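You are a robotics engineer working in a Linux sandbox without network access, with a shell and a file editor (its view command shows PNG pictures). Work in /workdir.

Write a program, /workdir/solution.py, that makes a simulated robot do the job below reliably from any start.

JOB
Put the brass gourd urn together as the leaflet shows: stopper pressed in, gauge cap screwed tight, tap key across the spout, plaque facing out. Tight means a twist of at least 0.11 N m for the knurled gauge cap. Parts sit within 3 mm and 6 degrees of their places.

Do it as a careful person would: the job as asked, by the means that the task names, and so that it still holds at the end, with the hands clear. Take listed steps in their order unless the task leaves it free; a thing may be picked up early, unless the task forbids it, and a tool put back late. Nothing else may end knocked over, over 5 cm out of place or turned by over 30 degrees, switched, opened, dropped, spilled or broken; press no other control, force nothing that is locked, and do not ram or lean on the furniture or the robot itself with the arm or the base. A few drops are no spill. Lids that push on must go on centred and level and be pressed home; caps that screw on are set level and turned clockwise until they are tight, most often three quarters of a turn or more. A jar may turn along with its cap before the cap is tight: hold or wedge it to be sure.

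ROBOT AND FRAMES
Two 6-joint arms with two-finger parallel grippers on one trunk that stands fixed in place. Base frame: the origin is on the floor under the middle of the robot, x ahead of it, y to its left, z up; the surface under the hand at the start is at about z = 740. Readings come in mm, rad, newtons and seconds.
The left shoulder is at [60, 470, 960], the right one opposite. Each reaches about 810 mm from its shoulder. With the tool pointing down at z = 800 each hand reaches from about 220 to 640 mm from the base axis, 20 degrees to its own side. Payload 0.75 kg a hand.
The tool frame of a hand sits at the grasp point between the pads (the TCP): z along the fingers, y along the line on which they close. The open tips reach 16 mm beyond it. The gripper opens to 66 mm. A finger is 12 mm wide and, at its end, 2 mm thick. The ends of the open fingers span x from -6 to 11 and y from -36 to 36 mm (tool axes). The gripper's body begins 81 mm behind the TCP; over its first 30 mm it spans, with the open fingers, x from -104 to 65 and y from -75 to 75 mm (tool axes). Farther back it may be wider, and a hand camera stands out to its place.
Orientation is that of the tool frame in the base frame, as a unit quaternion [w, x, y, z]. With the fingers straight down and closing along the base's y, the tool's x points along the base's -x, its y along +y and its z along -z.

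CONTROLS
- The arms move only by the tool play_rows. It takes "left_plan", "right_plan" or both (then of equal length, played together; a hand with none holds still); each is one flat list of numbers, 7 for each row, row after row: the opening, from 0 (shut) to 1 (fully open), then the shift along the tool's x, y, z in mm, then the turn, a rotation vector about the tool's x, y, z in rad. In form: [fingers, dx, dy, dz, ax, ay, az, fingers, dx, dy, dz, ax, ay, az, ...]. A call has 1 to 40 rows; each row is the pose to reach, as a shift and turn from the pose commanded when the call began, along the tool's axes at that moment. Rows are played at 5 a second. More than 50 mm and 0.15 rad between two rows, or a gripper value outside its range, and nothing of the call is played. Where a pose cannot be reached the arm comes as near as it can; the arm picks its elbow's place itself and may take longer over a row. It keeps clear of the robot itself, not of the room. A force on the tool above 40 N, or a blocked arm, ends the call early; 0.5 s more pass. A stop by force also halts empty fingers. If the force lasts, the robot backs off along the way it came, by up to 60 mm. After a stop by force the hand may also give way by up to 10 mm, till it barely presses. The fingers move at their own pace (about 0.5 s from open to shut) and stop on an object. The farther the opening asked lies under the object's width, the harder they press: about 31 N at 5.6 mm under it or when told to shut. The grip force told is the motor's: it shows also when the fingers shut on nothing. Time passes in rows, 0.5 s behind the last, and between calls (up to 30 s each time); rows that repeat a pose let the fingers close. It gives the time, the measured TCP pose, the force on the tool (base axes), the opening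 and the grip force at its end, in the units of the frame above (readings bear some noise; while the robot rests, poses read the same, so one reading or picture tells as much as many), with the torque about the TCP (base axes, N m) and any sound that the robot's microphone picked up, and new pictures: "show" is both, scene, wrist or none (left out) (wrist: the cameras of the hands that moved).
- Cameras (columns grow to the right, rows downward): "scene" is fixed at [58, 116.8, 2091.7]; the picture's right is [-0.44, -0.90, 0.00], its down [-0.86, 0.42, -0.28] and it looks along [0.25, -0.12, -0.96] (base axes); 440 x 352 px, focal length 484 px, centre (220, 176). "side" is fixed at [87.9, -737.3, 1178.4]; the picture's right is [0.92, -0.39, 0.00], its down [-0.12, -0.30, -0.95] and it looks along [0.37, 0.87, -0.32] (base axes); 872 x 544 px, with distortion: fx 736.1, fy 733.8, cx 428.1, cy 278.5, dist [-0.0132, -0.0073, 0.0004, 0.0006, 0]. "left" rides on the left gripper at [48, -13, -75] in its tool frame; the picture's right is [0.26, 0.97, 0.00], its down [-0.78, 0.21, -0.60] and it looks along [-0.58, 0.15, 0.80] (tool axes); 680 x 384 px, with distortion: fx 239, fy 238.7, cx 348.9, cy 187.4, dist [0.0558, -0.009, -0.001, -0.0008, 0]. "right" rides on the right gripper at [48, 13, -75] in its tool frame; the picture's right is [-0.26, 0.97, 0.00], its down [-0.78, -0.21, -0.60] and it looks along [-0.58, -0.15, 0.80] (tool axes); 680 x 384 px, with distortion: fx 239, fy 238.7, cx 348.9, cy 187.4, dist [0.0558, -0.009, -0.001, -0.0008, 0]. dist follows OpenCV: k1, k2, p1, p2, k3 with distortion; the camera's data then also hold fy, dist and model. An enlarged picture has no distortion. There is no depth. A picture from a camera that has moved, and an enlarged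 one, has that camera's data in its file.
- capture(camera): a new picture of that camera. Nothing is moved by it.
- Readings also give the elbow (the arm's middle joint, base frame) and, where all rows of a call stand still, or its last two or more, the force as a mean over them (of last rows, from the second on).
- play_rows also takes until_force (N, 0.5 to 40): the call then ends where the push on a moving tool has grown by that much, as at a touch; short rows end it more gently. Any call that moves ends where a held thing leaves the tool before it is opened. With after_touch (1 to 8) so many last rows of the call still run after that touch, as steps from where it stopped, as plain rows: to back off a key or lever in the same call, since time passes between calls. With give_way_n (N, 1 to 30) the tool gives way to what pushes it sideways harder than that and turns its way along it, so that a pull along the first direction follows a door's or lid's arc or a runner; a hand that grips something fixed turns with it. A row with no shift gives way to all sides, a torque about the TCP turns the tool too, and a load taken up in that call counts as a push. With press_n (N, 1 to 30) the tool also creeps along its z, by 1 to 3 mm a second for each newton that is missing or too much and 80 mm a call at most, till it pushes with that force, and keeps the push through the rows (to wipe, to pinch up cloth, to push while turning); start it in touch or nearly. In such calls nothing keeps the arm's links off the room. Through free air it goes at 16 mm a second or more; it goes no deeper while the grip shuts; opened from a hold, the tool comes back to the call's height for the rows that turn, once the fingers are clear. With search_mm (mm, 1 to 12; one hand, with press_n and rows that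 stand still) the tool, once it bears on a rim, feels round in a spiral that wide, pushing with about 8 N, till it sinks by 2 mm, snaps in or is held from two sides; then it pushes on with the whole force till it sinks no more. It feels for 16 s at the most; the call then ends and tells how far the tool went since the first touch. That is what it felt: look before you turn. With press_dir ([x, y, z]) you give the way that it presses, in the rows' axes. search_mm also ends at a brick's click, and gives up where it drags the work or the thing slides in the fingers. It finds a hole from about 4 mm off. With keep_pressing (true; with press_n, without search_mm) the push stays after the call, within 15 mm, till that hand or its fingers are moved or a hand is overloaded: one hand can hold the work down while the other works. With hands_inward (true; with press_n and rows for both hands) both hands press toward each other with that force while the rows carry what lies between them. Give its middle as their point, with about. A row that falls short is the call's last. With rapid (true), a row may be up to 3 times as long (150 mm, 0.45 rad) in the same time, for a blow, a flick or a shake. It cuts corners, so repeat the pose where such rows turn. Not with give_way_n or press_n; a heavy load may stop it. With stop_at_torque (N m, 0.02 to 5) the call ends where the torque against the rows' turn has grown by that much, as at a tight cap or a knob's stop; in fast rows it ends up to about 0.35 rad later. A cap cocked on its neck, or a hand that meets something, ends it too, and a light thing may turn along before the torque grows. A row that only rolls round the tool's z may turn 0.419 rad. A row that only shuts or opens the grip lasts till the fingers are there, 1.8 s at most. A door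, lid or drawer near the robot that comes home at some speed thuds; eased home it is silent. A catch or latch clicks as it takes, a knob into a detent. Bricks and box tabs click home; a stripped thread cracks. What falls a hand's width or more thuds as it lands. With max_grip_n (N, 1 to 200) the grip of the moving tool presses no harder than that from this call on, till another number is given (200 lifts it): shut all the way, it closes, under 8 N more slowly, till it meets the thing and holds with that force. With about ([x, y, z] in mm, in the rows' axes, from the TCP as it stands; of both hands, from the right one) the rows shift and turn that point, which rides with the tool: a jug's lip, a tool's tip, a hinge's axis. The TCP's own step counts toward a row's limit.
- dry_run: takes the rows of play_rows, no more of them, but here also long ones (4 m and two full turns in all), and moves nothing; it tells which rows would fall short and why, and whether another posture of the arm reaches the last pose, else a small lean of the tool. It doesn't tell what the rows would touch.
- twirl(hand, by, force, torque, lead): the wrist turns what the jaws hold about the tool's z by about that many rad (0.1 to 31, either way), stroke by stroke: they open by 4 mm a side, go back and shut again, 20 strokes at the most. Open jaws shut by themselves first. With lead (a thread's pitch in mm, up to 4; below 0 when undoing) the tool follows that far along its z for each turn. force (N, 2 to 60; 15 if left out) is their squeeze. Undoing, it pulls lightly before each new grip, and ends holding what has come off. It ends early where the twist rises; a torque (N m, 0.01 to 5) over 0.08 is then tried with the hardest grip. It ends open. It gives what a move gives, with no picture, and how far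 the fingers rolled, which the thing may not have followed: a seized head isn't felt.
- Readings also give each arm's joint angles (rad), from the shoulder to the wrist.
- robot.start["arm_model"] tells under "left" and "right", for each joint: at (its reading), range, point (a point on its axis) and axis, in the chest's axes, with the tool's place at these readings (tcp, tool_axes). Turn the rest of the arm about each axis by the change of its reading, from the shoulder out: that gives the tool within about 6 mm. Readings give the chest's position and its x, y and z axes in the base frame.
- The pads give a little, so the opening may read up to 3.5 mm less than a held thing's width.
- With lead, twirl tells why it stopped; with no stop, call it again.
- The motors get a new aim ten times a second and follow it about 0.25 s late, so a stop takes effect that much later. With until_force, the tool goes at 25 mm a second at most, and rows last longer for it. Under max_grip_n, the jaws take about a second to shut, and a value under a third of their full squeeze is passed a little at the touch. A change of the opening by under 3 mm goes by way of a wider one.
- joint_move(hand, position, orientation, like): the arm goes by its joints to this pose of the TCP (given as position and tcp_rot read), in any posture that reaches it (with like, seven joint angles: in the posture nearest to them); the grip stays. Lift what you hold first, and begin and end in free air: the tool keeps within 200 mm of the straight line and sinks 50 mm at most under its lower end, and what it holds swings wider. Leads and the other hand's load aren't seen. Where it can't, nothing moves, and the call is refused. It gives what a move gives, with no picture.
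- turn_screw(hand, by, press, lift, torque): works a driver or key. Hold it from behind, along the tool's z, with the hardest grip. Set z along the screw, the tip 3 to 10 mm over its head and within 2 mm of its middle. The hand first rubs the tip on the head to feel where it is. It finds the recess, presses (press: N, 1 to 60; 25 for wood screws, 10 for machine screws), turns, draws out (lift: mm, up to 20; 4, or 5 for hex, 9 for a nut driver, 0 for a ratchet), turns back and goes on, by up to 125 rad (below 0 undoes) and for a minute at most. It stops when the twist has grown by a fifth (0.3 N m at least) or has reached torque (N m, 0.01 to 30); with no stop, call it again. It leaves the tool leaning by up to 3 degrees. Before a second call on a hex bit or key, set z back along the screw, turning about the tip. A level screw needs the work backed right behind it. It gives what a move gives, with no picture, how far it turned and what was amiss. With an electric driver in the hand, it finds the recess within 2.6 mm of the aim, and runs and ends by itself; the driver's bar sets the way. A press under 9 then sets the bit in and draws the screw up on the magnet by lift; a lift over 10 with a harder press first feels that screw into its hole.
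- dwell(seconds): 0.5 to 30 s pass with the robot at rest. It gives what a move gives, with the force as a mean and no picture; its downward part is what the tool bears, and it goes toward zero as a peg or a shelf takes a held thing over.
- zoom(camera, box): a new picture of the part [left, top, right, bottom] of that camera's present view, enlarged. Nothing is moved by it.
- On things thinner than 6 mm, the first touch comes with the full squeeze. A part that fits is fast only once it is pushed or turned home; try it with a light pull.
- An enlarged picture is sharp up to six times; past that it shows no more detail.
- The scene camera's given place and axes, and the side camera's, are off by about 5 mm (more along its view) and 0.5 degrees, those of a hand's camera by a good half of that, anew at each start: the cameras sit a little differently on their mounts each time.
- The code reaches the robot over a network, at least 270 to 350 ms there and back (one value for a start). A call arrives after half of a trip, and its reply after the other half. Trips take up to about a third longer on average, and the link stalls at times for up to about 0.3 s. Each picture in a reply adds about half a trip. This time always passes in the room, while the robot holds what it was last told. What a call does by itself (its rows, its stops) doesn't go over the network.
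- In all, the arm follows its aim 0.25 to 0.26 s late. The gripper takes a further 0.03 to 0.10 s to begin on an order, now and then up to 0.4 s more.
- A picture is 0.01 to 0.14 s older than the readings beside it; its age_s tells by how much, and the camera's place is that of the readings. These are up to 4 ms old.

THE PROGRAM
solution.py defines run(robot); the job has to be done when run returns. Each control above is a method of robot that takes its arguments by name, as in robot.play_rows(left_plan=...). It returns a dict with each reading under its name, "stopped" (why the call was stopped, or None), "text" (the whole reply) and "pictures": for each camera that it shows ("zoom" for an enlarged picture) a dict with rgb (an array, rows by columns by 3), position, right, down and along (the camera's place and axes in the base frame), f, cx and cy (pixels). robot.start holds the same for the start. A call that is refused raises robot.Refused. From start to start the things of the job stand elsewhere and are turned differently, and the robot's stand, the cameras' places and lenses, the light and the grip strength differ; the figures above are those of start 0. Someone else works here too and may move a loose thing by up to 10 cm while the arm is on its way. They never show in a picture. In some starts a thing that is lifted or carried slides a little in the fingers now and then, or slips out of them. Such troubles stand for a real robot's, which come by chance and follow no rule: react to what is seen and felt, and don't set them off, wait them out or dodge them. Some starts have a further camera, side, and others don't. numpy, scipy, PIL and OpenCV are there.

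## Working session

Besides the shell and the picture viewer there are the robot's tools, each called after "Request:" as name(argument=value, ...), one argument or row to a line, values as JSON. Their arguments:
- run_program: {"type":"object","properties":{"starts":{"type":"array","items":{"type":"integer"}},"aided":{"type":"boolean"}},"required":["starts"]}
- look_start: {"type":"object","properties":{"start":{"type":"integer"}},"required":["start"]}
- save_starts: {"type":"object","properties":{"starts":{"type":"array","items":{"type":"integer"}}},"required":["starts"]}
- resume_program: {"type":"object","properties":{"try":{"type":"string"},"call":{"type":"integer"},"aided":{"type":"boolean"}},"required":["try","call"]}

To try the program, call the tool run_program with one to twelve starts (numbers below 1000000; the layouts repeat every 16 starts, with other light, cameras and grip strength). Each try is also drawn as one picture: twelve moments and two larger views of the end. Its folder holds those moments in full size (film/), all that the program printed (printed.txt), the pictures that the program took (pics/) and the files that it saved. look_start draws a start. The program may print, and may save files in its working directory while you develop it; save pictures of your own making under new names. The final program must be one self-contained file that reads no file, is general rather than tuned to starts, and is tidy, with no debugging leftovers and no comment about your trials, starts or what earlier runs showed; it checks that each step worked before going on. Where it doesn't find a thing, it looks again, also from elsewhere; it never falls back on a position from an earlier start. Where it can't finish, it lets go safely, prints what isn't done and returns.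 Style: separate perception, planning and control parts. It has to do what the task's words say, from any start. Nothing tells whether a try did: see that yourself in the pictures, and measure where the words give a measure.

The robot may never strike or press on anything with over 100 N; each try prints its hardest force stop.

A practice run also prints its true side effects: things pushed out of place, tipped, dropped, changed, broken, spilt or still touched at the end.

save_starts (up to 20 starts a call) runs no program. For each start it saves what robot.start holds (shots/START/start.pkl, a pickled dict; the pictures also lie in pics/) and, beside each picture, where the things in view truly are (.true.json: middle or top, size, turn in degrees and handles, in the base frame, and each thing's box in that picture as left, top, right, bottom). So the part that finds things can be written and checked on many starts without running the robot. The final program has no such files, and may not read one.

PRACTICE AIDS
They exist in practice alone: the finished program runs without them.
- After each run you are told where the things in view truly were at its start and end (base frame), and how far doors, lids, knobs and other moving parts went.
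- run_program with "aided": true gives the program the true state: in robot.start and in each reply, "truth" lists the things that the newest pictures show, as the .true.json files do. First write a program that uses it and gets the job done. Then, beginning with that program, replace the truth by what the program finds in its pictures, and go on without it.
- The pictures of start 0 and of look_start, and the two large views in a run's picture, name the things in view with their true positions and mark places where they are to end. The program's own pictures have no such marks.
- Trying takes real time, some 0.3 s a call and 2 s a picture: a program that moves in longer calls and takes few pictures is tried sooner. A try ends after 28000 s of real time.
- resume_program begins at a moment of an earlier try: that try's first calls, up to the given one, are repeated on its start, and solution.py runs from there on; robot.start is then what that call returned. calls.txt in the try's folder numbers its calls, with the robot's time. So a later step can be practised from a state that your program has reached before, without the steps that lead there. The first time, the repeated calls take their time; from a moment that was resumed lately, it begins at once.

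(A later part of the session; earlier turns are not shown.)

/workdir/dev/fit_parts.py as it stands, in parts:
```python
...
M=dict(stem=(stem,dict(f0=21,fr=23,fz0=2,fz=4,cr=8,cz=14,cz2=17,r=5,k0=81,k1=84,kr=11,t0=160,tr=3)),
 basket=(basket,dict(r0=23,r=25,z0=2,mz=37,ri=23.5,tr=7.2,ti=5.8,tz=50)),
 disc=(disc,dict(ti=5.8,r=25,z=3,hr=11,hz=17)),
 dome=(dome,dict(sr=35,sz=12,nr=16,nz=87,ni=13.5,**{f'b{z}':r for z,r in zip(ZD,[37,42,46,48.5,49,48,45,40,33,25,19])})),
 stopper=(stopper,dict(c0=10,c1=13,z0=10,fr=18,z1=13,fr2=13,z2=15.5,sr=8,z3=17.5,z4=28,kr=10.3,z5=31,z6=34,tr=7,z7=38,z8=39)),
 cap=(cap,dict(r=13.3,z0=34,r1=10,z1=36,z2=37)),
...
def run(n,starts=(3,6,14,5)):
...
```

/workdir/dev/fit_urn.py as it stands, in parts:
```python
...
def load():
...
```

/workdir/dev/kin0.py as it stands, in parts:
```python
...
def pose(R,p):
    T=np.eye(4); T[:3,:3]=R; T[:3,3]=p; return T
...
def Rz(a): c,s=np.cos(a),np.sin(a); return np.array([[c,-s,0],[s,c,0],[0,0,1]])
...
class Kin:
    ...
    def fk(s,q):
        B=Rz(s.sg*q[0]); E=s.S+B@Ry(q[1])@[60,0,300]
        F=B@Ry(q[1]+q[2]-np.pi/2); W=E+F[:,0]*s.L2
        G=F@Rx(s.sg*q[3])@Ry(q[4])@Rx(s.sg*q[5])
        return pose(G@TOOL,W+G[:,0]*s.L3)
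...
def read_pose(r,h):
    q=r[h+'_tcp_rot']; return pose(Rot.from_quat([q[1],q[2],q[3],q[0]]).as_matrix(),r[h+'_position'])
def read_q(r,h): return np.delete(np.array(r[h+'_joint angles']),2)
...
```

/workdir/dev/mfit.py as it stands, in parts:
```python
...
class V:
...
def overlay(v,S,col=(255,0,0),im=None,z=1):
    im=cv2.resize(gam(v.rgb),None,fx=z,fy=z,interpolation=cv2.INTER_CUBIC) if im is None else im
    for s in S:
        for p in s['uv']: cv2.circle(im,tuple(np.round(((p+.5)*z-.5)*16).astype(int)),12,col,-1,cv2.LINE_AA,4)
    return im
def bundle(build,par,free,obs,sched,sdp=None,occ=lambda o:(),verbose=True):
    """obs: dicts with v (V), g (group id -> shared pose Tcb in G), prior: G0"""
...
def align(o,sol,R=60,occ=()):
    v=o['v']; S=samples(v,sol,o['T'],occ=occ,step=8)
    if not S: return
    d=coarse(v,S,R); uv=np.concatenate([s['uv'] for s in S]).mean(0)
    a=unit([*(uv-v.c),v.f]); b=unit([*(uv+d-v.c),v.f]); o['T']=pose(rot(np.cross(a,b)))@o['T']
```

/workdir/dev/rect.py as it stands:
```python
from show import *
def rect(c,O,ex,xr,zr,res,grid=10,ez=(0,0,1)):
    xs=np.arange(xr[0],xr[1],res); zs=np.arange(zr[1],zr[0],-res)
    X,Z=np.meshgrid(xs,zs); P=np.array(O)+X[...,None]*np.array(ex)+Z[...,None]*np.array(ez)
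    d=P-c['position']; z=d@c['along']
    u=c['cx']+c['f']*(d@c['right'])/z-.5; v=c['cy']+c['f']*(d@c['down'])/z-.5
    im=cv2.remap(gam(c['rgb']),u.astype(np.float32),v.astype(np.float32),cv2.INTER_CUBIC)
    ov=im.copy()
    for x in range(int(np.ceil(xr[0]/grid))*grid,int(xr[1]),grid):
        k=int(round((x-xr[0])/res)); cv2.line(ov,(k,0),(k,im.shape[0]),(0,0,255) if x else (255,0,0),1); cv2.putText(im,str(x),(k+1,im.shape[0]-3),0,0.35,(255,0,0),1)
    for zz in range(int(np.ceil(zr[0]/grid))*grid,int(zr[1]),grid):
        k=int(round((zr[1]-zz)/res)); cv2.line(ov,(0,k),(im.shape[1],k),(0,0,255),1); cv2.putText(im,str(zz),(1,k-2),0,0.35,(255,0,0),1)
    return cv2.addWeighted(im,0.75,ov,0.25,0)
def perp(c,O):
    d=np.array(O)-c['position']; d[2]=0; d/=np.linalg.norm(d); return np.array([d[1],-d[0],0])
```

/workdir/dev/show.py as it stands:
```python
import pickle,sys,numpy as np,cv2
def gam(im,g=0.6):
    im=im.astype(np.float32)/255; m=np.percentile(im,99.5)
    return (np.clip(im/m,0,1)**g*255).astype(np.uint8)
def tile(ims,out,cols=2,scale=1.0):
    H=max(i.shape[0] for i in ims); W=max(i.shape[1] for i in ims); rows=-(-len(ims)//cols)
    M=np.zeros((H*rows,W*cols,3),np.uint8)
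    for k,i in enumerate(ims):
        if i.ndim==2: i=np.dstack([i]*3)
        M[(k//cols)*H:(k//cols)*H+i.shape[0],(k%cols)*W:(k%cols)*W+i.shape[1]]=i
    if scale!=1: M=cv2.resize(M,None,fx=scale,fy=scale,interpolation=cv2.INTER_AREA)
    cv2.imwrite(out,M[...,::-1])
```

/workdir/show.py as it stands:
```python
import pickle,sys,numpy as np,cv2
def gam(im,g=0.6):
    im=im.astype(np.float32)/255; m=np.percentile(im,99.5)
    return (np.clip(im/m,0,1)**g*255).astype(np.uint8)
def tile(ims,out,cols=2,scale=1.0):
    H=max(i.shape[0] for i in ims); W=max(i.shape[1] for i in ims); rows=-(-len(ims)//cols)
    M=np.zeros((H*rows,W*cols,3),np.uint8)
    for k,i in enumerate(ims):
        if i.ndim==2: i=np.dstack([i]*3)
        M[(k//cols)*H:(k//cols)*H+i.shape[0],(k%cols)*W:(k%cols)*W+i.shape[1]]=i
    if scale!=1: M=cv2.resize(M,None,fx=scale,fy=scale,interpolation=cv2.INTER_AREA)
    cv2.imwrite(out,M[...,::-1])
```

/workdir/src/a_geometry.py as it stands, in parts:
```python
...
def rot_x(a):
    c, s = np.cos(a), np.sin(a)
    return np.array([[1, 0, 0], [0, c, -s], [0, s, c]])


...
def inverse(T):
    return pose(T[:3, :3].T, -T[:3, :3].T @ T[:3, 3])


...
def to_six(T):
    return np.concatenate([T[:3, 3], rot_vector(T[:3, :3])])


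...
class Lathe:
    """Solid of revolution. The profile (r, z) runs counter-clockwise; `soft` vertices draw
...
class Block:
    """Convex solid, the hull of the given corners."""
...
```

View /tmp/m.png

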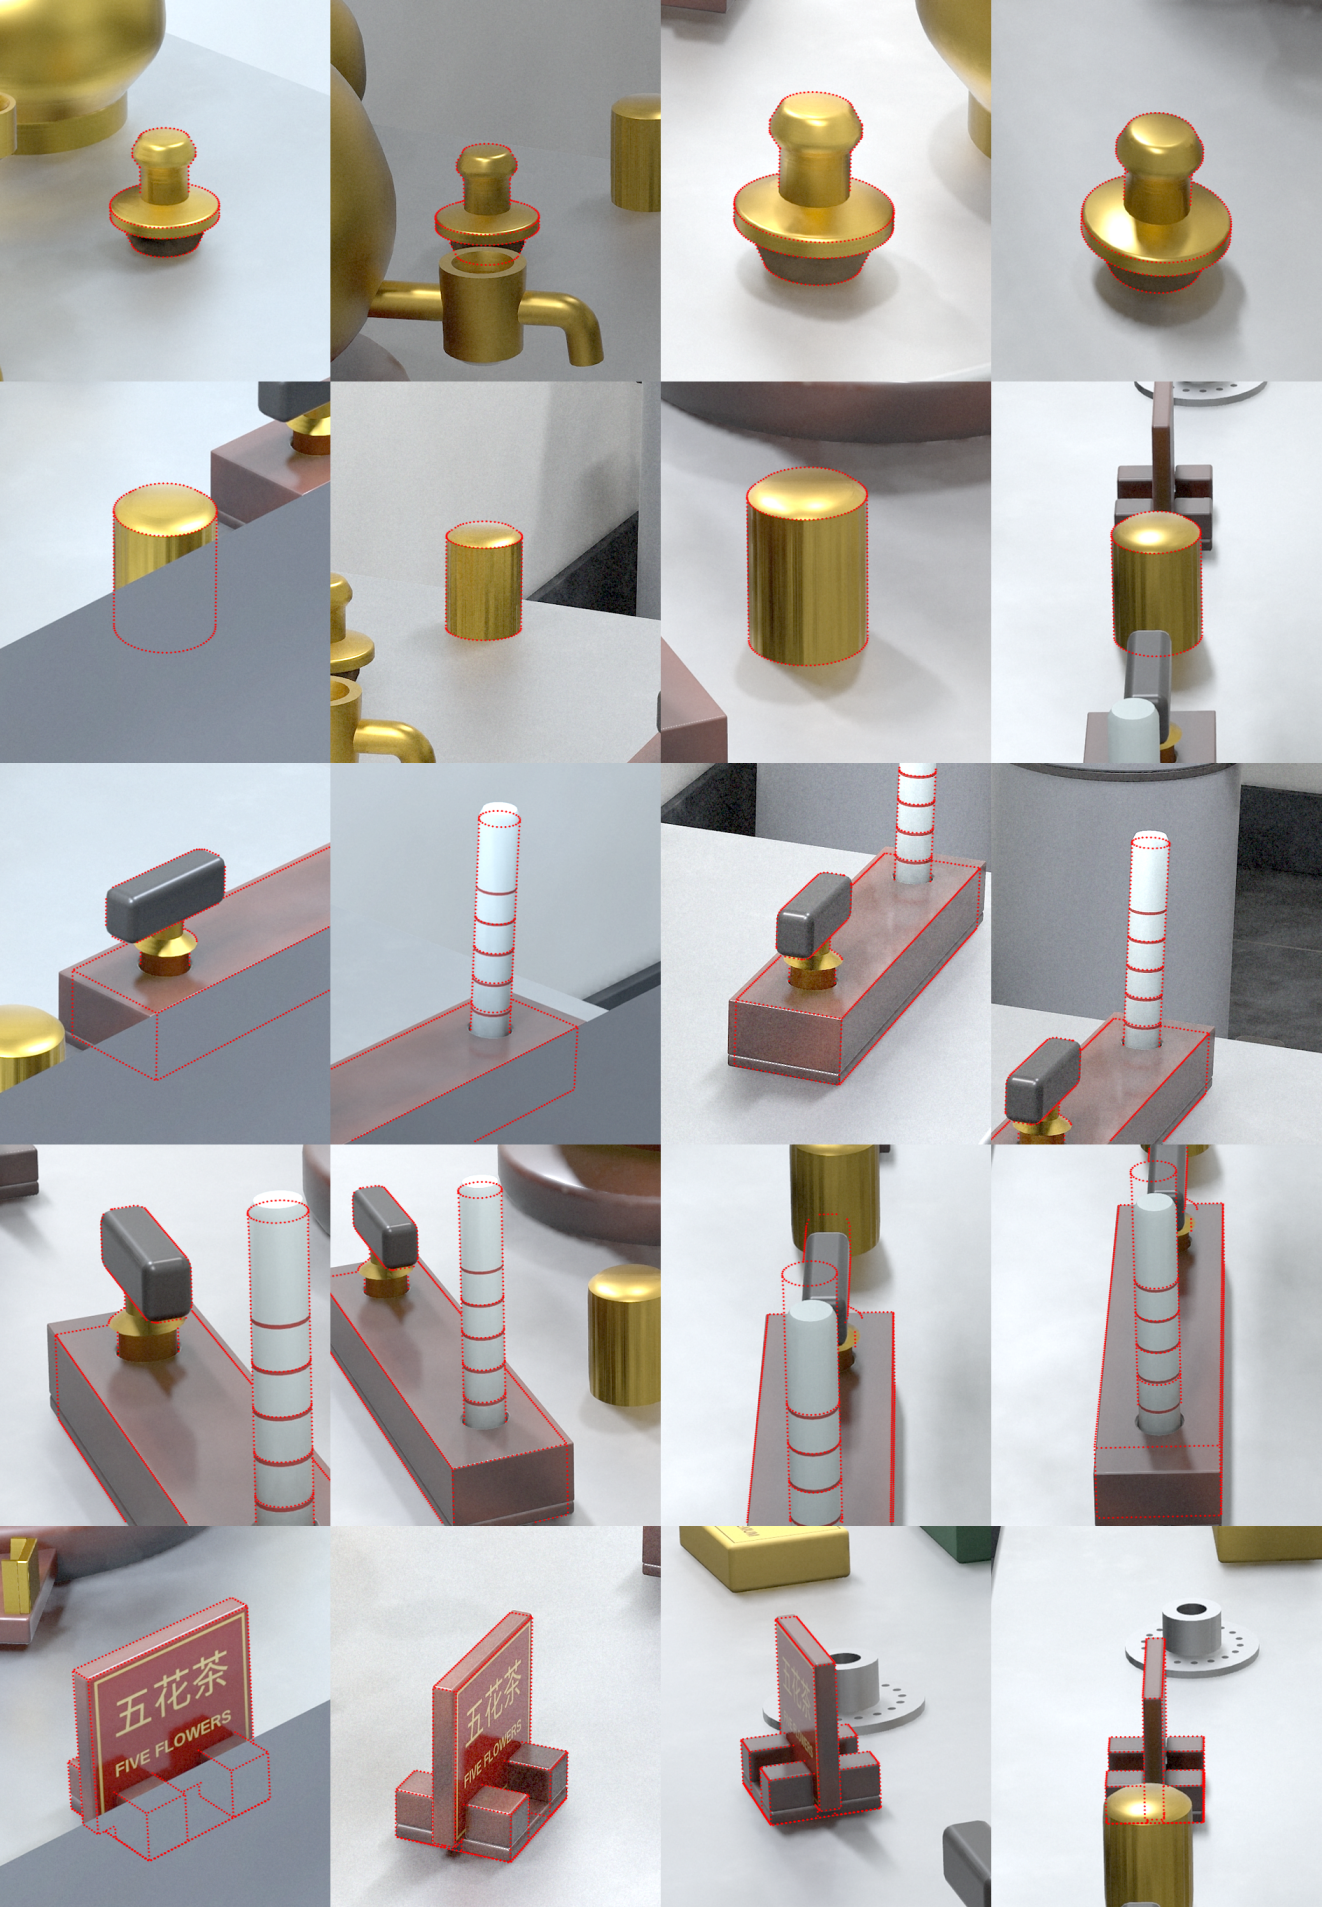

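```bash
cd /workdir/dev && python - <<'EOF'
from fit_parts import *
M['key'][1].update(x0=-23,x1=123,w=19.5,h=17,hz0=32,hz1=47,hw=6,hl=20,cz=25,pz=24.9,nr=5,nz=28.5,m0=20,tz=86,tt=4.5)
ims=run('key',(3,6,14))
M['stem'][1].update(f0=20,fr=23,fz0=3,fz=5,cr=7,cz=15,cz2=17,k0=81,k1=84,t0=158,tr=2.5)
ims=ims[2:]+run('stem',(6,14))
M['plaque'][1].update(l=25,t=3,h=44,sl=19.5,sw=16,bz=0,si=7.5,sj=3.4,sz=10)
run('plaque',(6,14,5))
tile(ims,'/tmp/m.png',6,0.55)
EOF
```

```text
key
x0=-25.02, x1=124.83, w=17.85, h=17.49, pr=6.85, pz=24.90(±2.0), cr=8.98, cz=24.66(±0.2), nr=5.02, nz=27.70(±0.3), hz0=31.72, hz1=46.73, hl=20.14, hw=5.96, tr=6.02, m0=16.99, tz=87.98(±0.2), tt=4.99
support [0.68, 0.79, 0.94, 0.92, 0.91, 0.94]
stem
f0=21.40(±0.5), fr=22.83, fz0=1.90(±0.6), fz=4.80(±0.3), cr=6.32(±1.1), cz=15.00(±0.9), cz2=17.54(±0.9), r=4.92, k0=81.56(±0.2), k1=84.60(±0.2), kr=10.84, t0=160.48(±0.6), tr=1.59(±0.3)
support [0.92, 0.82]
plaque
l=23.69(±0.2), t=3.31, h=42.89(±0.2), sl=18.84, sw=15.87, bz=-0.15, si=7.13, sj=3.82, sz=9.45
support [0.92, 0.96, 0.79]
```

View /tmp/m.png

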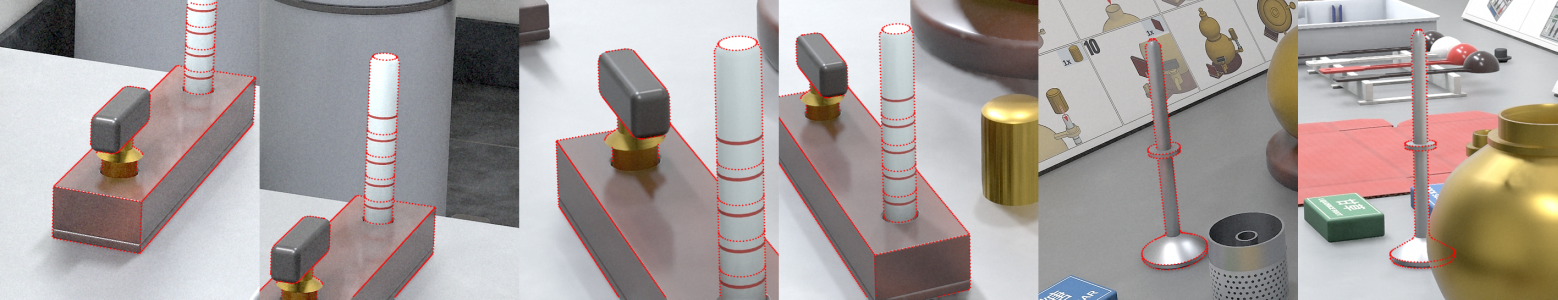

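```bash
cd /workdir/dev
python - <<'EOF'
from show import *
from rect import *
from kin0 import *
log,T=pickle.load(open('../runs/010_start12/log.pkl','rb'))
ims=[]
for l in log:
    if l[0]=='move': last=l
    elif l[2] in('tip0','tip90','grip0','grip90'):
        P=read_pose(last[3],'right'); c=l[3]; ax=P[:3,1] if l[2].endswith('p0') else P[:3,0]
        if l[2].startswith('tip'): ims.append(rect(c,P[:3,3],ax,(-70,70),(-30,80),0.2,10,-P[:3,2]))
        else: ims.append(rect(c,P[:3,3],ax,(-160,160),(-30,220),0.457,20,-P[:3,2]))
tile(ims,'/tmp/m.png',2)
log=pickle.load(open('../runs/008_start2/log.pkl','rb'))
if isinstance(log,tuple): log=log[0]
pics=[l for l in log if l[0]=='pic']; print([(l[1],l[2],l[5],round(l[3]['f'])) for l in pics][:20])
EOF
```

```text
[('left', 'z', 66.1, 247), ('left', 'j0+1', 66.1, 410), ('left', 'j0-1', 66.1, 410), ('left', 'j1+1', 66.1, 410), ('left', 'j1-1', 66.1, 410), ('left', 'j2+1', 66.1, 410), ('left', 'j2-1', 66.1, 410), ('left', 'j3+1', 66.1, 410), ('left', 'j3-1', 66.1, 410), ('left', 'j4+1', 66.1, 410), ('left', 'j4-1', 66.1, 410), ('left', 'j5+1', 66.1, 410), ('left', 'j5-1', 66.1, 410), ('left', 'dither', 66.1, 410), ('left', 'dither', 66.1, 410), ('left', 'dither', 66.1, 410), ('left', 'dither', 66.1, 410), ('left', 'dwell', 66.1, 410), ('left', 'roll-60', 66.1, 247), ('left', 'roll60', 66.1, 247)]
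```

View /tmp/m.png

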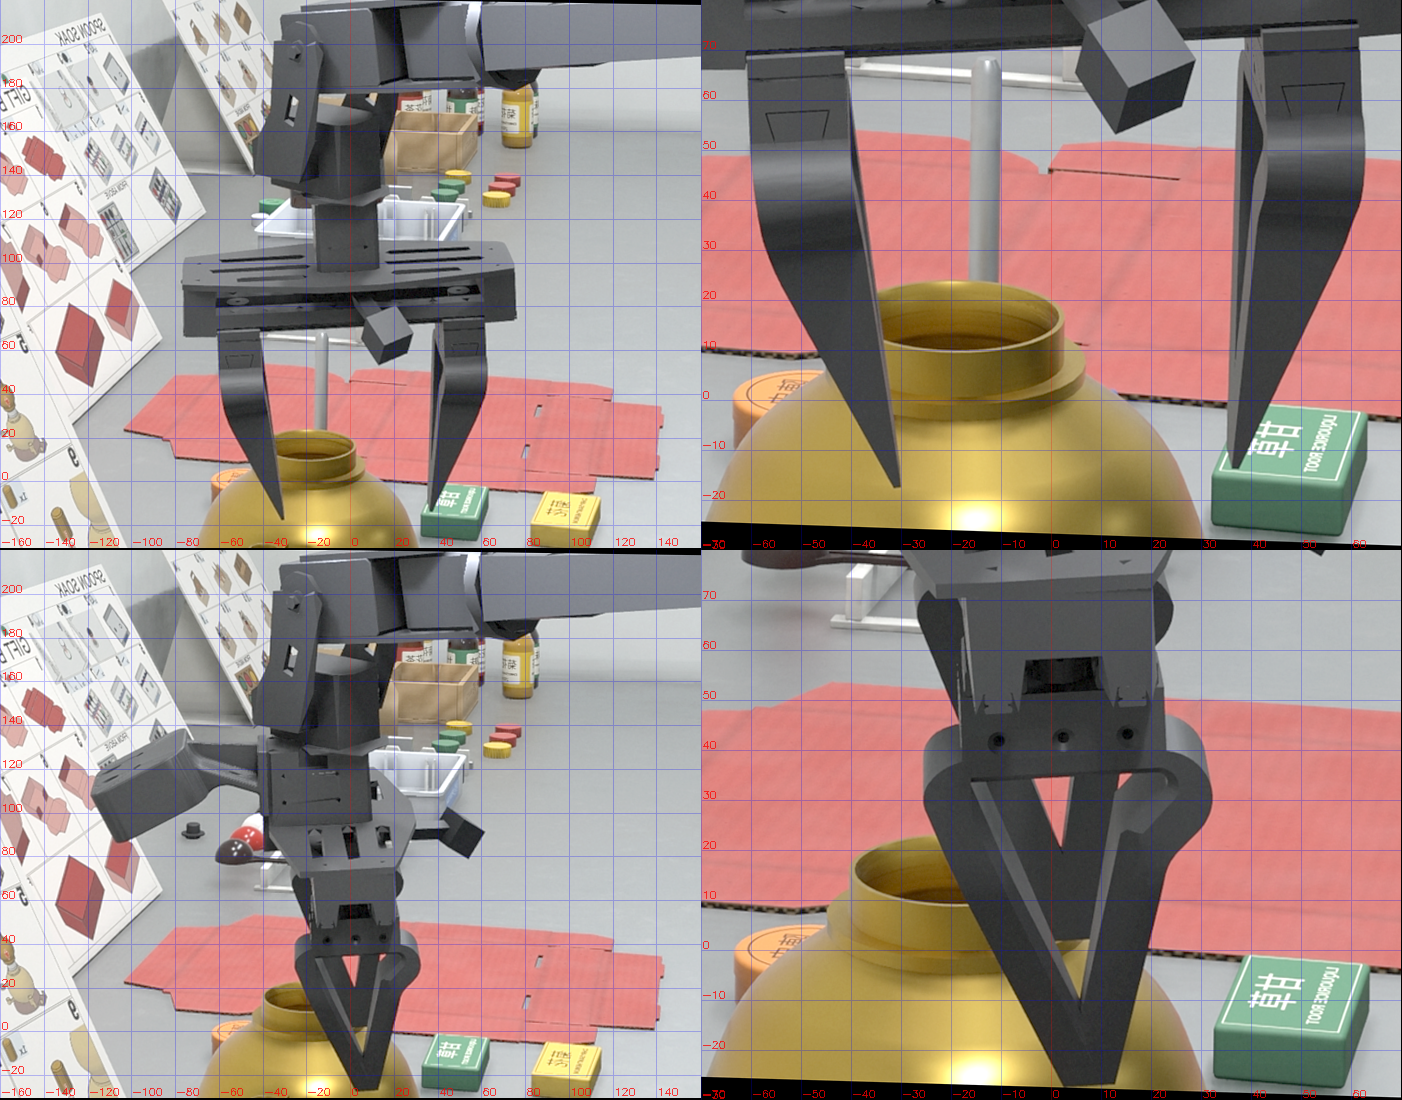

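```bash
cd /workdir/dev && python - <<'EOF'
from show import *
log=pickle.load(open('../runs/008_start2/log.pkl','rb'))
if isinstance(log,tuple): log=log[0]
pics=[l for l in log if l[0]=='pic']; print([(l[1][0],l[2],l[5],round(l[3]['f'])) for l in pics][20:])
sel=[l for l in pics if l[5]<60 or 'fing' in l[2] or 'open' in l[2]][:4]
tile([gam(l[3]['rgb'],.5) for l in sel],'/tmp/m.png',2)
EOF
```

```text
[('l', 'roll0', 66.1, 247), ('l', 'open0.5', 33.1, 247), ('l', 'open0.5z', 33.1, 616), ('l', 'open0.0', 0.0, 247), ('l', 'open0.0z', 0.0, 616), ('l', 'open1', 66.1, 247), ('l', 'open1z', 66.1, 616), ('r', 'z', 66.1, 247), ('r', 'j0+1', 66.1, 410), ('r', 'j0-1', 66.1, 410), ('r', 'j1+1', 66.1, 410), ('r', 'j1-1', 66.1, 410), ('r', 'j2+1', 66.1, 410), ('r', 'j2-1', 66.1, 410), ('r', 'j3+1', 66.1, 410), ('r', 'j3-1', 66.1, 410), ('r', 'j4+1', 66.1, 410), ('r', 'j4-1', 66.1, 410), ('r', 'j5+1', 66.1, 410), ('r', 'j5-1', 66.1, 410), ('r', 'dither', 66.1, 410), ('r', 'dither', 66.1, 410), ('r', 'dither', 66.1, 410), ('r', 'dither', 66.1, 410), ('r', 'dwell', 66.1, 410), ('r', 'roll-60', 66.1, 247), ('r', 'roll60', 66.1, 247), ('r', 'roll0', 66.1, 247), ('r', 'open0.5', 33.1, 247), ('r', 'open0.5z', 33.1, 616), ('r', 'open0.0', 0.0, 247), ('r', 'open0.0z', 0.0, 616), ('r', 'open1', 66.1, 247), ('r', 'open1z', 66.1, 616)]
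```

View /tmp/m.png

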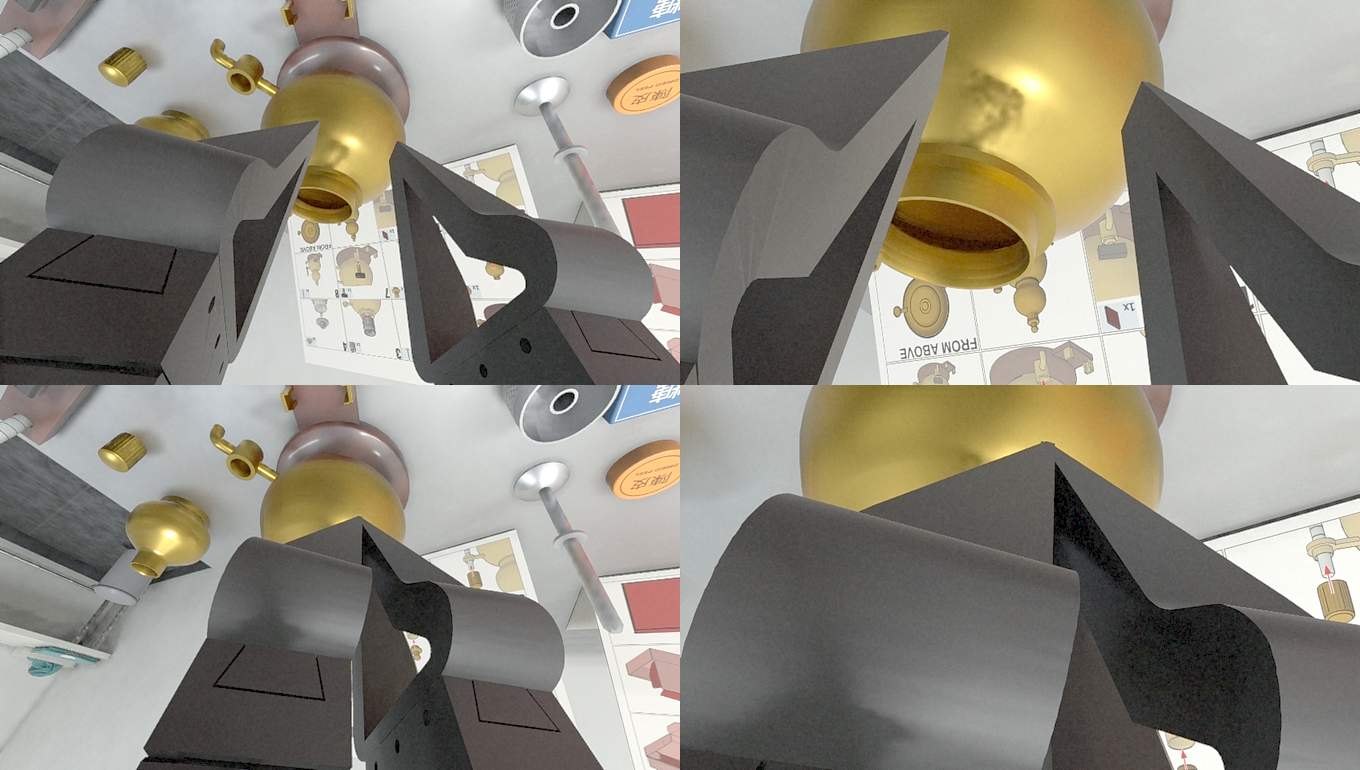

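```bash
cd /workdir/dev && cat > fit_finger.py <<'EOF'
from mfit import *
from kin0 import read_pose
import glob, mfit
par=dict(zt=16,tx0=-3,tx1=7,ti=0,to=1.2,bx0=-20,bx1=21,bi=3,bo=25,cx=19,cz=-42,cr=10,ci=3.5,co=27)
ZB=-35
def build_w(p,w):
    g=type('o',(),p); S=[]
    for s in (1,-1):
        S.append(Block([(x,s*(w/2+y),z) for z,xs,ys in ((g.zt,(g.tx0,g.tx1),(g.ti,g.to)),(ZB,(g.bx0,g.bx1),(g.bi,g.bo))) for x in xs for y in ys]))
        S.append(Lathe([(0,w/2+g.ci),(g.cr,w/2+g.ci),(g.cr,w/2+g.co),(0,w/2+g.co)],pose(rot_x(-s*np.pi/2),(g.cx,0,g.cz))))
    return S
obs=[]
def add(c,g,tool,w):
    v=V(c); T=inverse(v.T0)@tool; obs.append(dict(v=v,g=g,T=T.copy(),T0=T.copy(),sd=[4,4,4,.005,.005,.005],wid=w))
log=pickle.load(open('../runs/008_start2/log.pkl','rb')); log=log[0] if isinstance(log,tuple) else log
for l in log:
    if l[0]=='move': last=l
    elif 'open' in l[2]: add(l[3],l[1],read_pose(last[3],l[1]),l[5])
for f in sorted(glob.glob('../shots/*/start.pkl')):
    st=pickle.load(open(f,'rb'))
    for h in ('left','right'): add(st['pictures'][h],f+h,read_pose(st,h),st[h+'_width'])
# widths differ per view: three finger sets, each view sees its own
W=[66,33.1,0]
def build(p): return sum([build_w(p,w) for w in W],[])
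base=mfit.samples
def samples2(v,sol,T,step=6,occ=()):
    k=v.k; S=base(v,sol[4*k:4*k+4],T,step*1.5); out=[]
    for s in S:
        keep=s['rim']&((s['P'][:,2]>-33)|(s['k']%2==1))&((s['k']%2==0)|(s['P'][:,0]>15))
        if keep.any(): out.append(dict(k=s['k']+4*k,where=[w[keep] for w in s['where']],P=s['P'][keep],uv=s['uv'][keep],n=s['n'][keep],rim=s['rim'][keep]))
    return out
mfit.samples=samples2
for o in obs: o['v'].k=int(np.argmin(np.abs(np.array(W)-o['wid'])))
seen=set()
for o in obs:
    if o['g'] not in seen: seen.add(o['g']); align(o,build(par),20)
bundle(build,par,[],obs,[(12,3,0),(10,3,0)],verbose=False)
bundle(build,par,list(par),obs,[(12,3,1),(10,3,1),(8,2,1),(6,1.5,1),(4,1.5,1)],sdp={**{k:3 for k in par},'zt':.05},verbose=False)
bundle(build,par,list(par),obs,[(4,1.,1)],sdp={**{k:3 for k in par},'zt':.05})
E=np.array([to_six(o['T0']@inverse(o['T'])) for o in obs[12:]])*[1,1,1,57.3,57.3,57.3]
print(E[0::2].mean(0).round(2),E[1::2].mean(0).round(2),E.std(0).round(2)); print(np.sqrt(np.diag(obs[0]['C'])).round(3))
for i in (0,6): print((to_six(obs[i]['T0']@inverse(obs[i]['T']))*[1,1,1,57.3,57.3,57.3]).round(1))
tile([overlay(o['v'],o['S']) for o in [obs[i] for i in (1,3,4,15)]],'/tmp/m.png',2)
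EOF
time python fit_finger.py; python f4.py | head -3
```

```text
zt=16.03, tx0=-1.90(±0.5), tx1=8.36(±0.5), ti=-0.26, to=0.36(±0.2), bx0=-19.70(±0.5), bx1=18.65(±0.5), bi=4.59, bo=22.70(±0.3), cx=14.23(±0.5), cz=-41.51(±0.2), cr=12.88, ci=4.43, co=27.87
support [0.57, 0.66, 0.38, 0.17, 0.64, 0.99, 0.6, 0.76, 0.45, 0.25, 0.66, 1.0, 0.37, 0.66, 0.48, 0.57, 0.65, 0.65, 0.56, 0.63, 0.62, 0.68, 0.71, 0.6, 0.58, 0.49, 0.66, 0.36, 0.59, 0.69, 0.6, 0.61, 0.67, 0.41, 0.68, 0.66, 0.72, 0.68, 0.56, 0.43, 0.62, 0.56, 0.57, 0.7, 0.62, 0.66, 0.62, 0.65, 0.63, 0.37, 0.68, 0.37, 0.58, 0.68, 0.68, 0.64, 0.59, 0.65, 0.6, 0.52, 0.62, 0.61, 0.72, 0.72, 0.68, 0.63, 0.42, 0.55, 0.59, 0.52, 0.46, 0.62, 0.49, 0.63, 0.6, 0.46]
[ 0.74  0.86 -1.6  -0.05  0.03 -0.1 ] [-0.27  1.15 -0.77  0.06 -0.05  0.03] [2.31 1.95 2.63 0.16 0.09 0.25]
[0.464 0.03  0.179 0.001 0.001 0.001]
[-2.8  3.  -3.1 -0.2 -0.3 -0.1]
[-1.7  0.5  0.2  0.  -0.3  0.5]
[-0.19 -0.97  1.89  0.27 -1.48 -3.06] [ -1.2  -3.7 -13.2] [0.41 0.21 0.21] [ 0.    0.05 -0.38 -2.59  0.2   0.23]
[ 1.11  0.1   0.53 -2.98 -0.1  -2.02] [ 0.1 -1.3 -0.3] [ 0.06 -0.13 -0.12] [-0.    0.01 -0.26  0.25 -0.18 -0.13]
[ 0.38  0.25 -0.03 -0.  ]
real	0m6.470s
user	0m8.741s
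sys	0m0.809s
```

View /tmp/m.png

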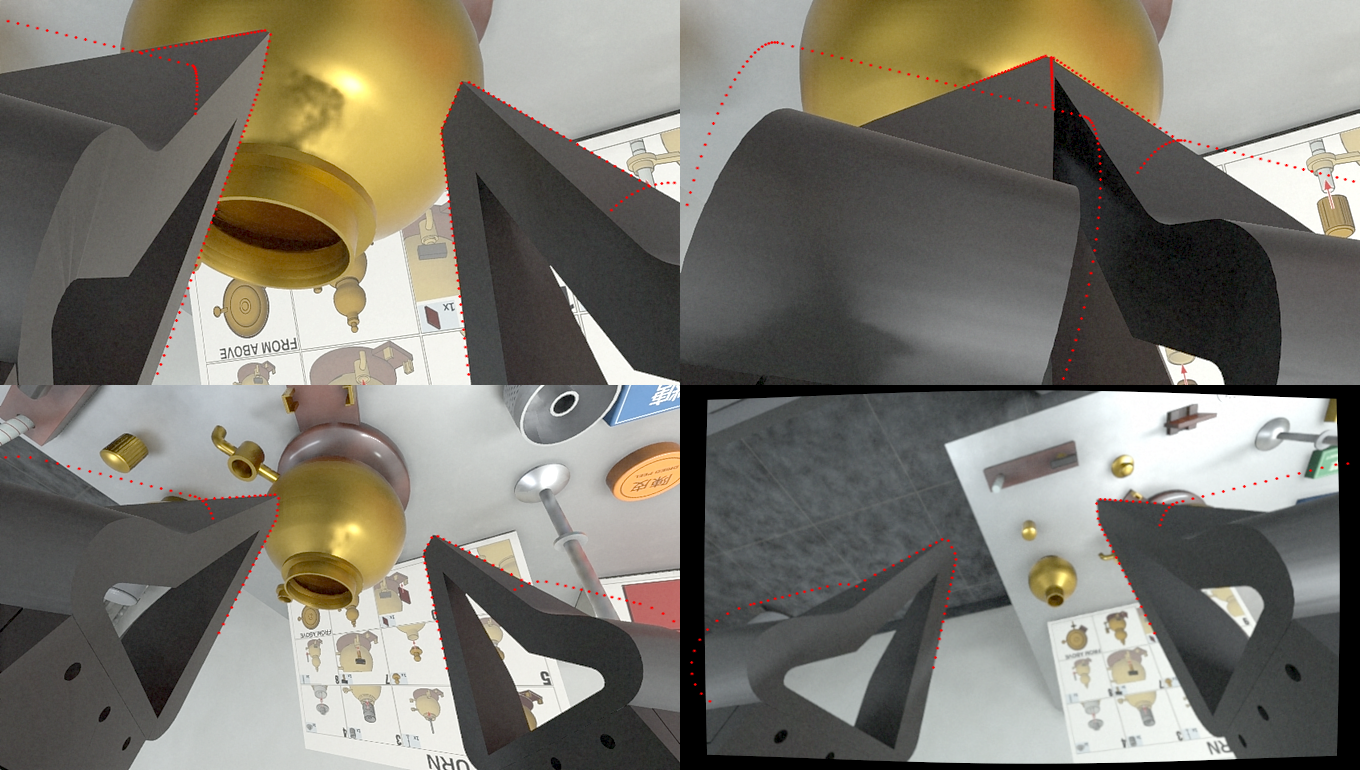

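```bash
cd /workdir/dev && sed -i 's/^par=dict(zt=16.*/par=dict(zt=16,tx0=-2,tx1=8,ti=-.2,to=.4,bx0=-19.5,bx1=19,bi=4,bo=22.5,cx=17,cz=-48,cr=11,ci=5,co=25)/; s/(12,3,1),(10,3,1),/(24,8,1),(20,6,1),(16,4,1),(12,3,1),(10,3,1),/' fit_finger.py && python fit_finger.py | cut -c1-400
```

```text
zt=16.01, tx0=-1.63(±0.5), tx1=8.51(±0.5), ti=-0.42, to=0.36, bx0=-19.22(±0.5), bx1=18.73(±0.5), bi=4.33, bo=22.77(±0.1), cx=18.65(±0.5), cz=-48.69(±0.2), cr=8.25, ci=6.39, co=25.53
support [0.7, 0.64, 0.67, 0.53, 0.78, 1.0, 0.73, 0.61, 0.63, 0.46, 0.83, 1.0, 0.75, 0.77, 0.8, 0.7, 0.8, 0.73, 0.78, 0.73, 0.74, 0.71, 0.77, 0.79, 0.76, 0.71, 0.79, 0.75, 0.76, 0.74, 0.74, 0.73, 0.8, 0.73, 0.79, 0.67, 0.79, 0.77, 0.78, 0.72, 0.79, 0.49, 0.74, 0.75, 0.75, 0.73, 0.75, 0.77, 0.74, 0.73, 0.78, 0.67, 0.77, 0.73, 0.58, 0.76, 0.75, 0.74, 0.78, 0.74, 0.78, 0.7, 0.79, 0.79, 0.81, 0.56, 0.7
[ 0.75  0.42 -0.69 -0.    0.05 -0.05] [-0.53  0.37  0.15 -0.   -0.01 -0.07] [2.27 1.88 3.74 0.13 0.07 0.21]
[0.463 0.028 0.166 0.001 0.001 0.001]
[-2.2  2.7 -2.7 -0.2 -0.6 -0.2]
[-2.3 -0.1  0.7 -0.1  0.   0.5]
```

View /tmp/m.png

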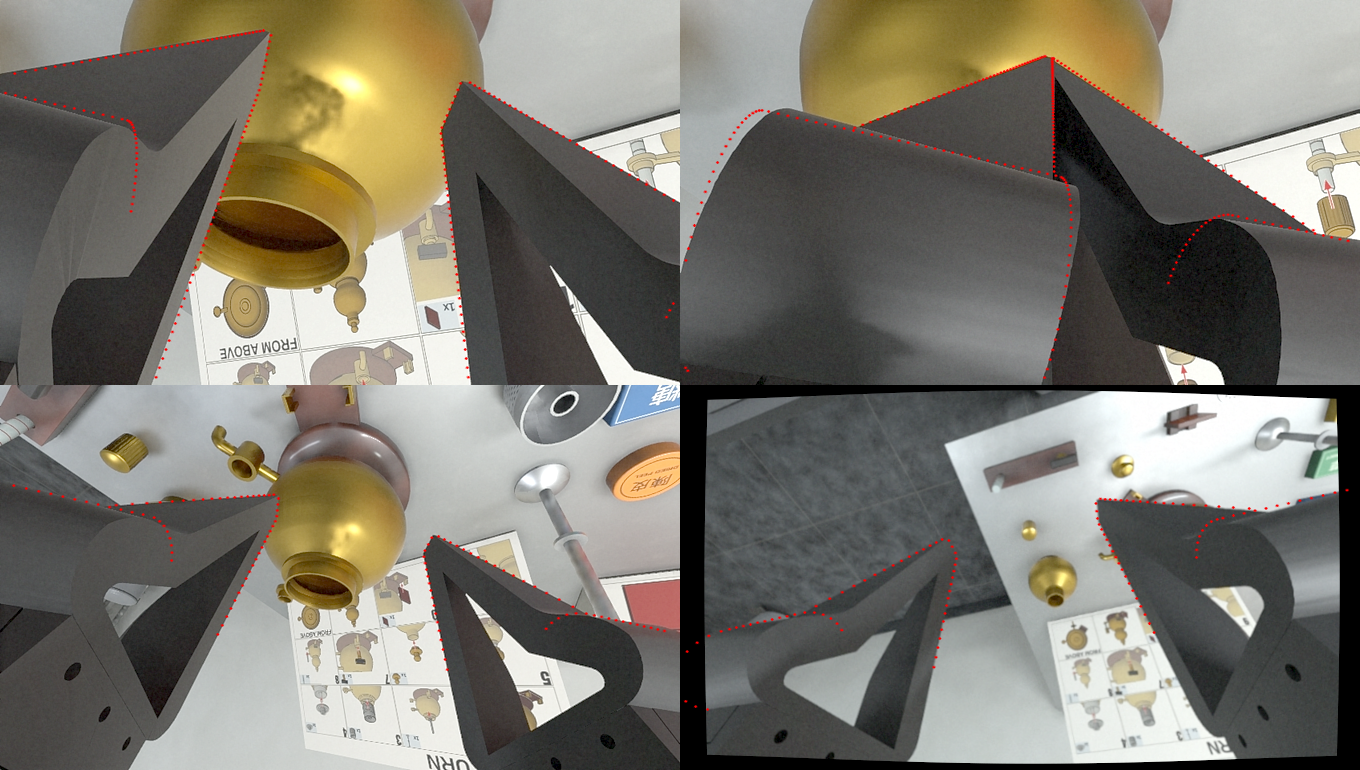

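```bash
cd /workdir/dev && cat > truth.py <<'EOF'
import json,glob,pickle,numpy as np
def load_truth(s):
    T={}
    for f in glob.glob(f'/workdir/shots/{s}/pics/*.true.json'):
        for t in json.load(open(f))['things']: T[t['name']]=t
    return T
EOF
python - <<'EOF'
from truth import *
from kin0 import *
for s in list(range(16))+[16,17,100,1004,50008]:
    T=load_truth(s); st=pickle.load(open(f'/workdir/shots/{s}/start.pkl','rb'))
    L=T['gourd urn leaflet']; U=T['brass gourd urn']; ax=np.array(U['centre'])-Rz(np.radians(U['yaw']))@[6.5,-28.5,0]
    e=[np.round(Kin(h).fk(read_q(st,h))[:3,3]-st[h+'_position'],1) for h in ('left','right')]
    print(s,'leaf',L['centre'][:2],L['yaw'],'urn',ax[:2].round(),U['yaw'],'chest',st['chest position'],st['chest axes'][0][1],e[0],e[1])
st=pickle.load(open(f'/workdir/shots/0/start.pkl','rb')); print(st.keys()); print(st['arm_model']['left'])
from show import *
tile([gam(pickle.load(open(f'/workdir/shots/{s}/start.pkl','rb'))['pictures']['side']['rgb']) for s in (3,5,14,9)],'/tmp/m.png',2,0.7)
EOF
```

```text
0 leaf [731.0, 87.0] -82.0 urn [482.  10.] 176.0 chest [-0.0, 0.1, 960.0] 0.0004 [-0.1 -0.6 -0.2] [0.6 0.3 0.3]Traceback (most recent call last):
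  File "<stdin>", line 5, in <module>
KeyError: 'gourd urn leaflet'
```

View /tmp/m.png

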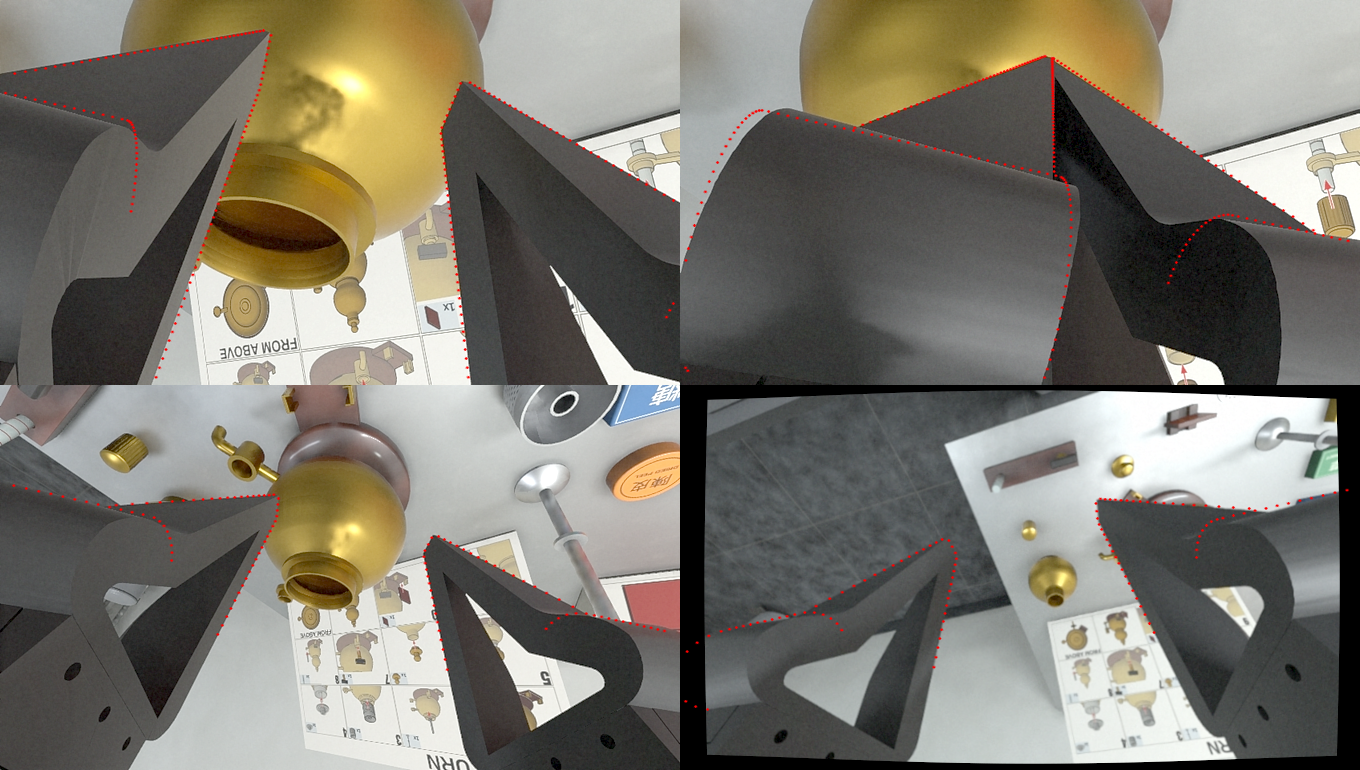

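```bash
cd /workdir/dev && python - <<'EOF'
from truth import *
from kin0 import *
for s in list(range(16))+[16,17,100,1004,50008]:
    T=load_truth(s); st=pickle.load(open(f'/workdir/shots/{s}/start.pkl','rb'))
    L=T.get('gourd urn leaflet',dict(centre=[0,0],yaw=0)); U=T['brass gourd urn']; ax=np.array(U['centre'])-Rz(np.radians(U['yaw']))@[6.5,-28.5,0]
    e=[np.round(Kin(h).fk(read_q(st,h))[:3,3]-st[h+'_position'],1) for h in ('left','right')]
    print(s,'leaf',L['centre'][:2],L['yaw'],'urn',ax[:2].round(),U['yaw'],'chest',st['chest position'],st['chest axes'][0][1],np.abs(e).max())
from show import *
tile([gam(pickle.load(open(f'/workdir/shots/{s}/start.pkl','rb'))['pictures']['side']['rgb']) for s in (3,5,14,9)],'/tmp/m.png',2,0.7)
EOF
```

```text
0 leaf [731.0, 87.0] -82.0 urn [482.  10.] 176.0 chest [-0.0, 0.1, 960.0] 0.0004 0.6
1 leaf [0, 0] 0 urn [512.  40.] 0.0 chest [0.0, -0.0, 960.2] 0.0 0.9
2 leaf [0, 0] 0 urn [491.  39.] -63.0 chest [0.0, -0.2, 960.0] 0.0 0.4
3 leaf [0, 0] 0 urn [459. -67.] -93.0 chest [0.0, 0.1, 960.0] 0.0 0.9
4 leaf [0, 0] 0 urn [464.  26.] -90.0 chest [0.0, 0.0, 960.0] 0.0 0.3
5 leaf [0, 0] 0 urn [528. -19.] -84.0 chest [0.1, 0.1, 959.9] 0.0 0.5
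6 leaf [0, 0] 0 urn [508.  50.] -74.0 chest [-0.0, 0.1, 960.0] 0.0004 0.4
7 leaf [0, 0] 0 urn [555.  -6.] -96.0 chest [0.0, -0.0, 960.0] 0.0004 0.7
8 leaf [0, 0] 0 urn [465. -19.] -81.0 chest [0.0, 0.0, 959.8] 0.0 0.6
9 leaf [0, 0] 0 urn [530.  86.] -172.0 chest [0.0, -0.0, 960.0] 0.0 0.3
10 leaf [770.0, -116.0] -94.0 urn [464. -74.] -90.0 chest [-0.1, -0.2, 960.1] 0.0 0.6
11 leaf [0, 0] 0 urn [472. -10.] 180.0 chest [-0.2, 0.1, 960.0] 0.0 0.5
12 leaf [0, 0] 0 urn [515. 121.] -87.0 chest [0.1, 0.1, 959.9] 0.0 0.5
13 leaf [0, 0] 0 urn [457.   8.] -93.0 chest [-0.1, 0.1, 960.0] 0.0 0.6
14 leaf [723.0, 60.0] -88.0 urn [439.  30.] 91.0 chest [0.1, 0.1, 960.1] 0.0 0.5
15 leaf [0, 0] 0 urn [529.  72.] -91.0 chest [0.2, -0.1, 960.0] 0.0004 0.5
16 leaf [731.0, 87.0] -83.0 urn [482.  10.] 176.0 chest [-0.0, 0.0, 960.0] 0.0 0.7
17 leaf [0, 0] 0 urn [512.  40.] 0.0 chest [0.2, -0.1, 960.0] 0.0 0.6
100 leaf [0, 0] 0 urn [464.  26.] -90.0 chest [-0.0, 0.1, 959.9] 0.0 0.4
1004 leaf [0, 0] 0 urn [515. 122.] -87.0 chest [-0.1, 0.2, 960.0] 0.0004 0.5
50008 leaf [0, 0] 0 urn [465. -19.] -81.0 chest [-0.0, 0.0, 960.0] 0.0 0.7
```

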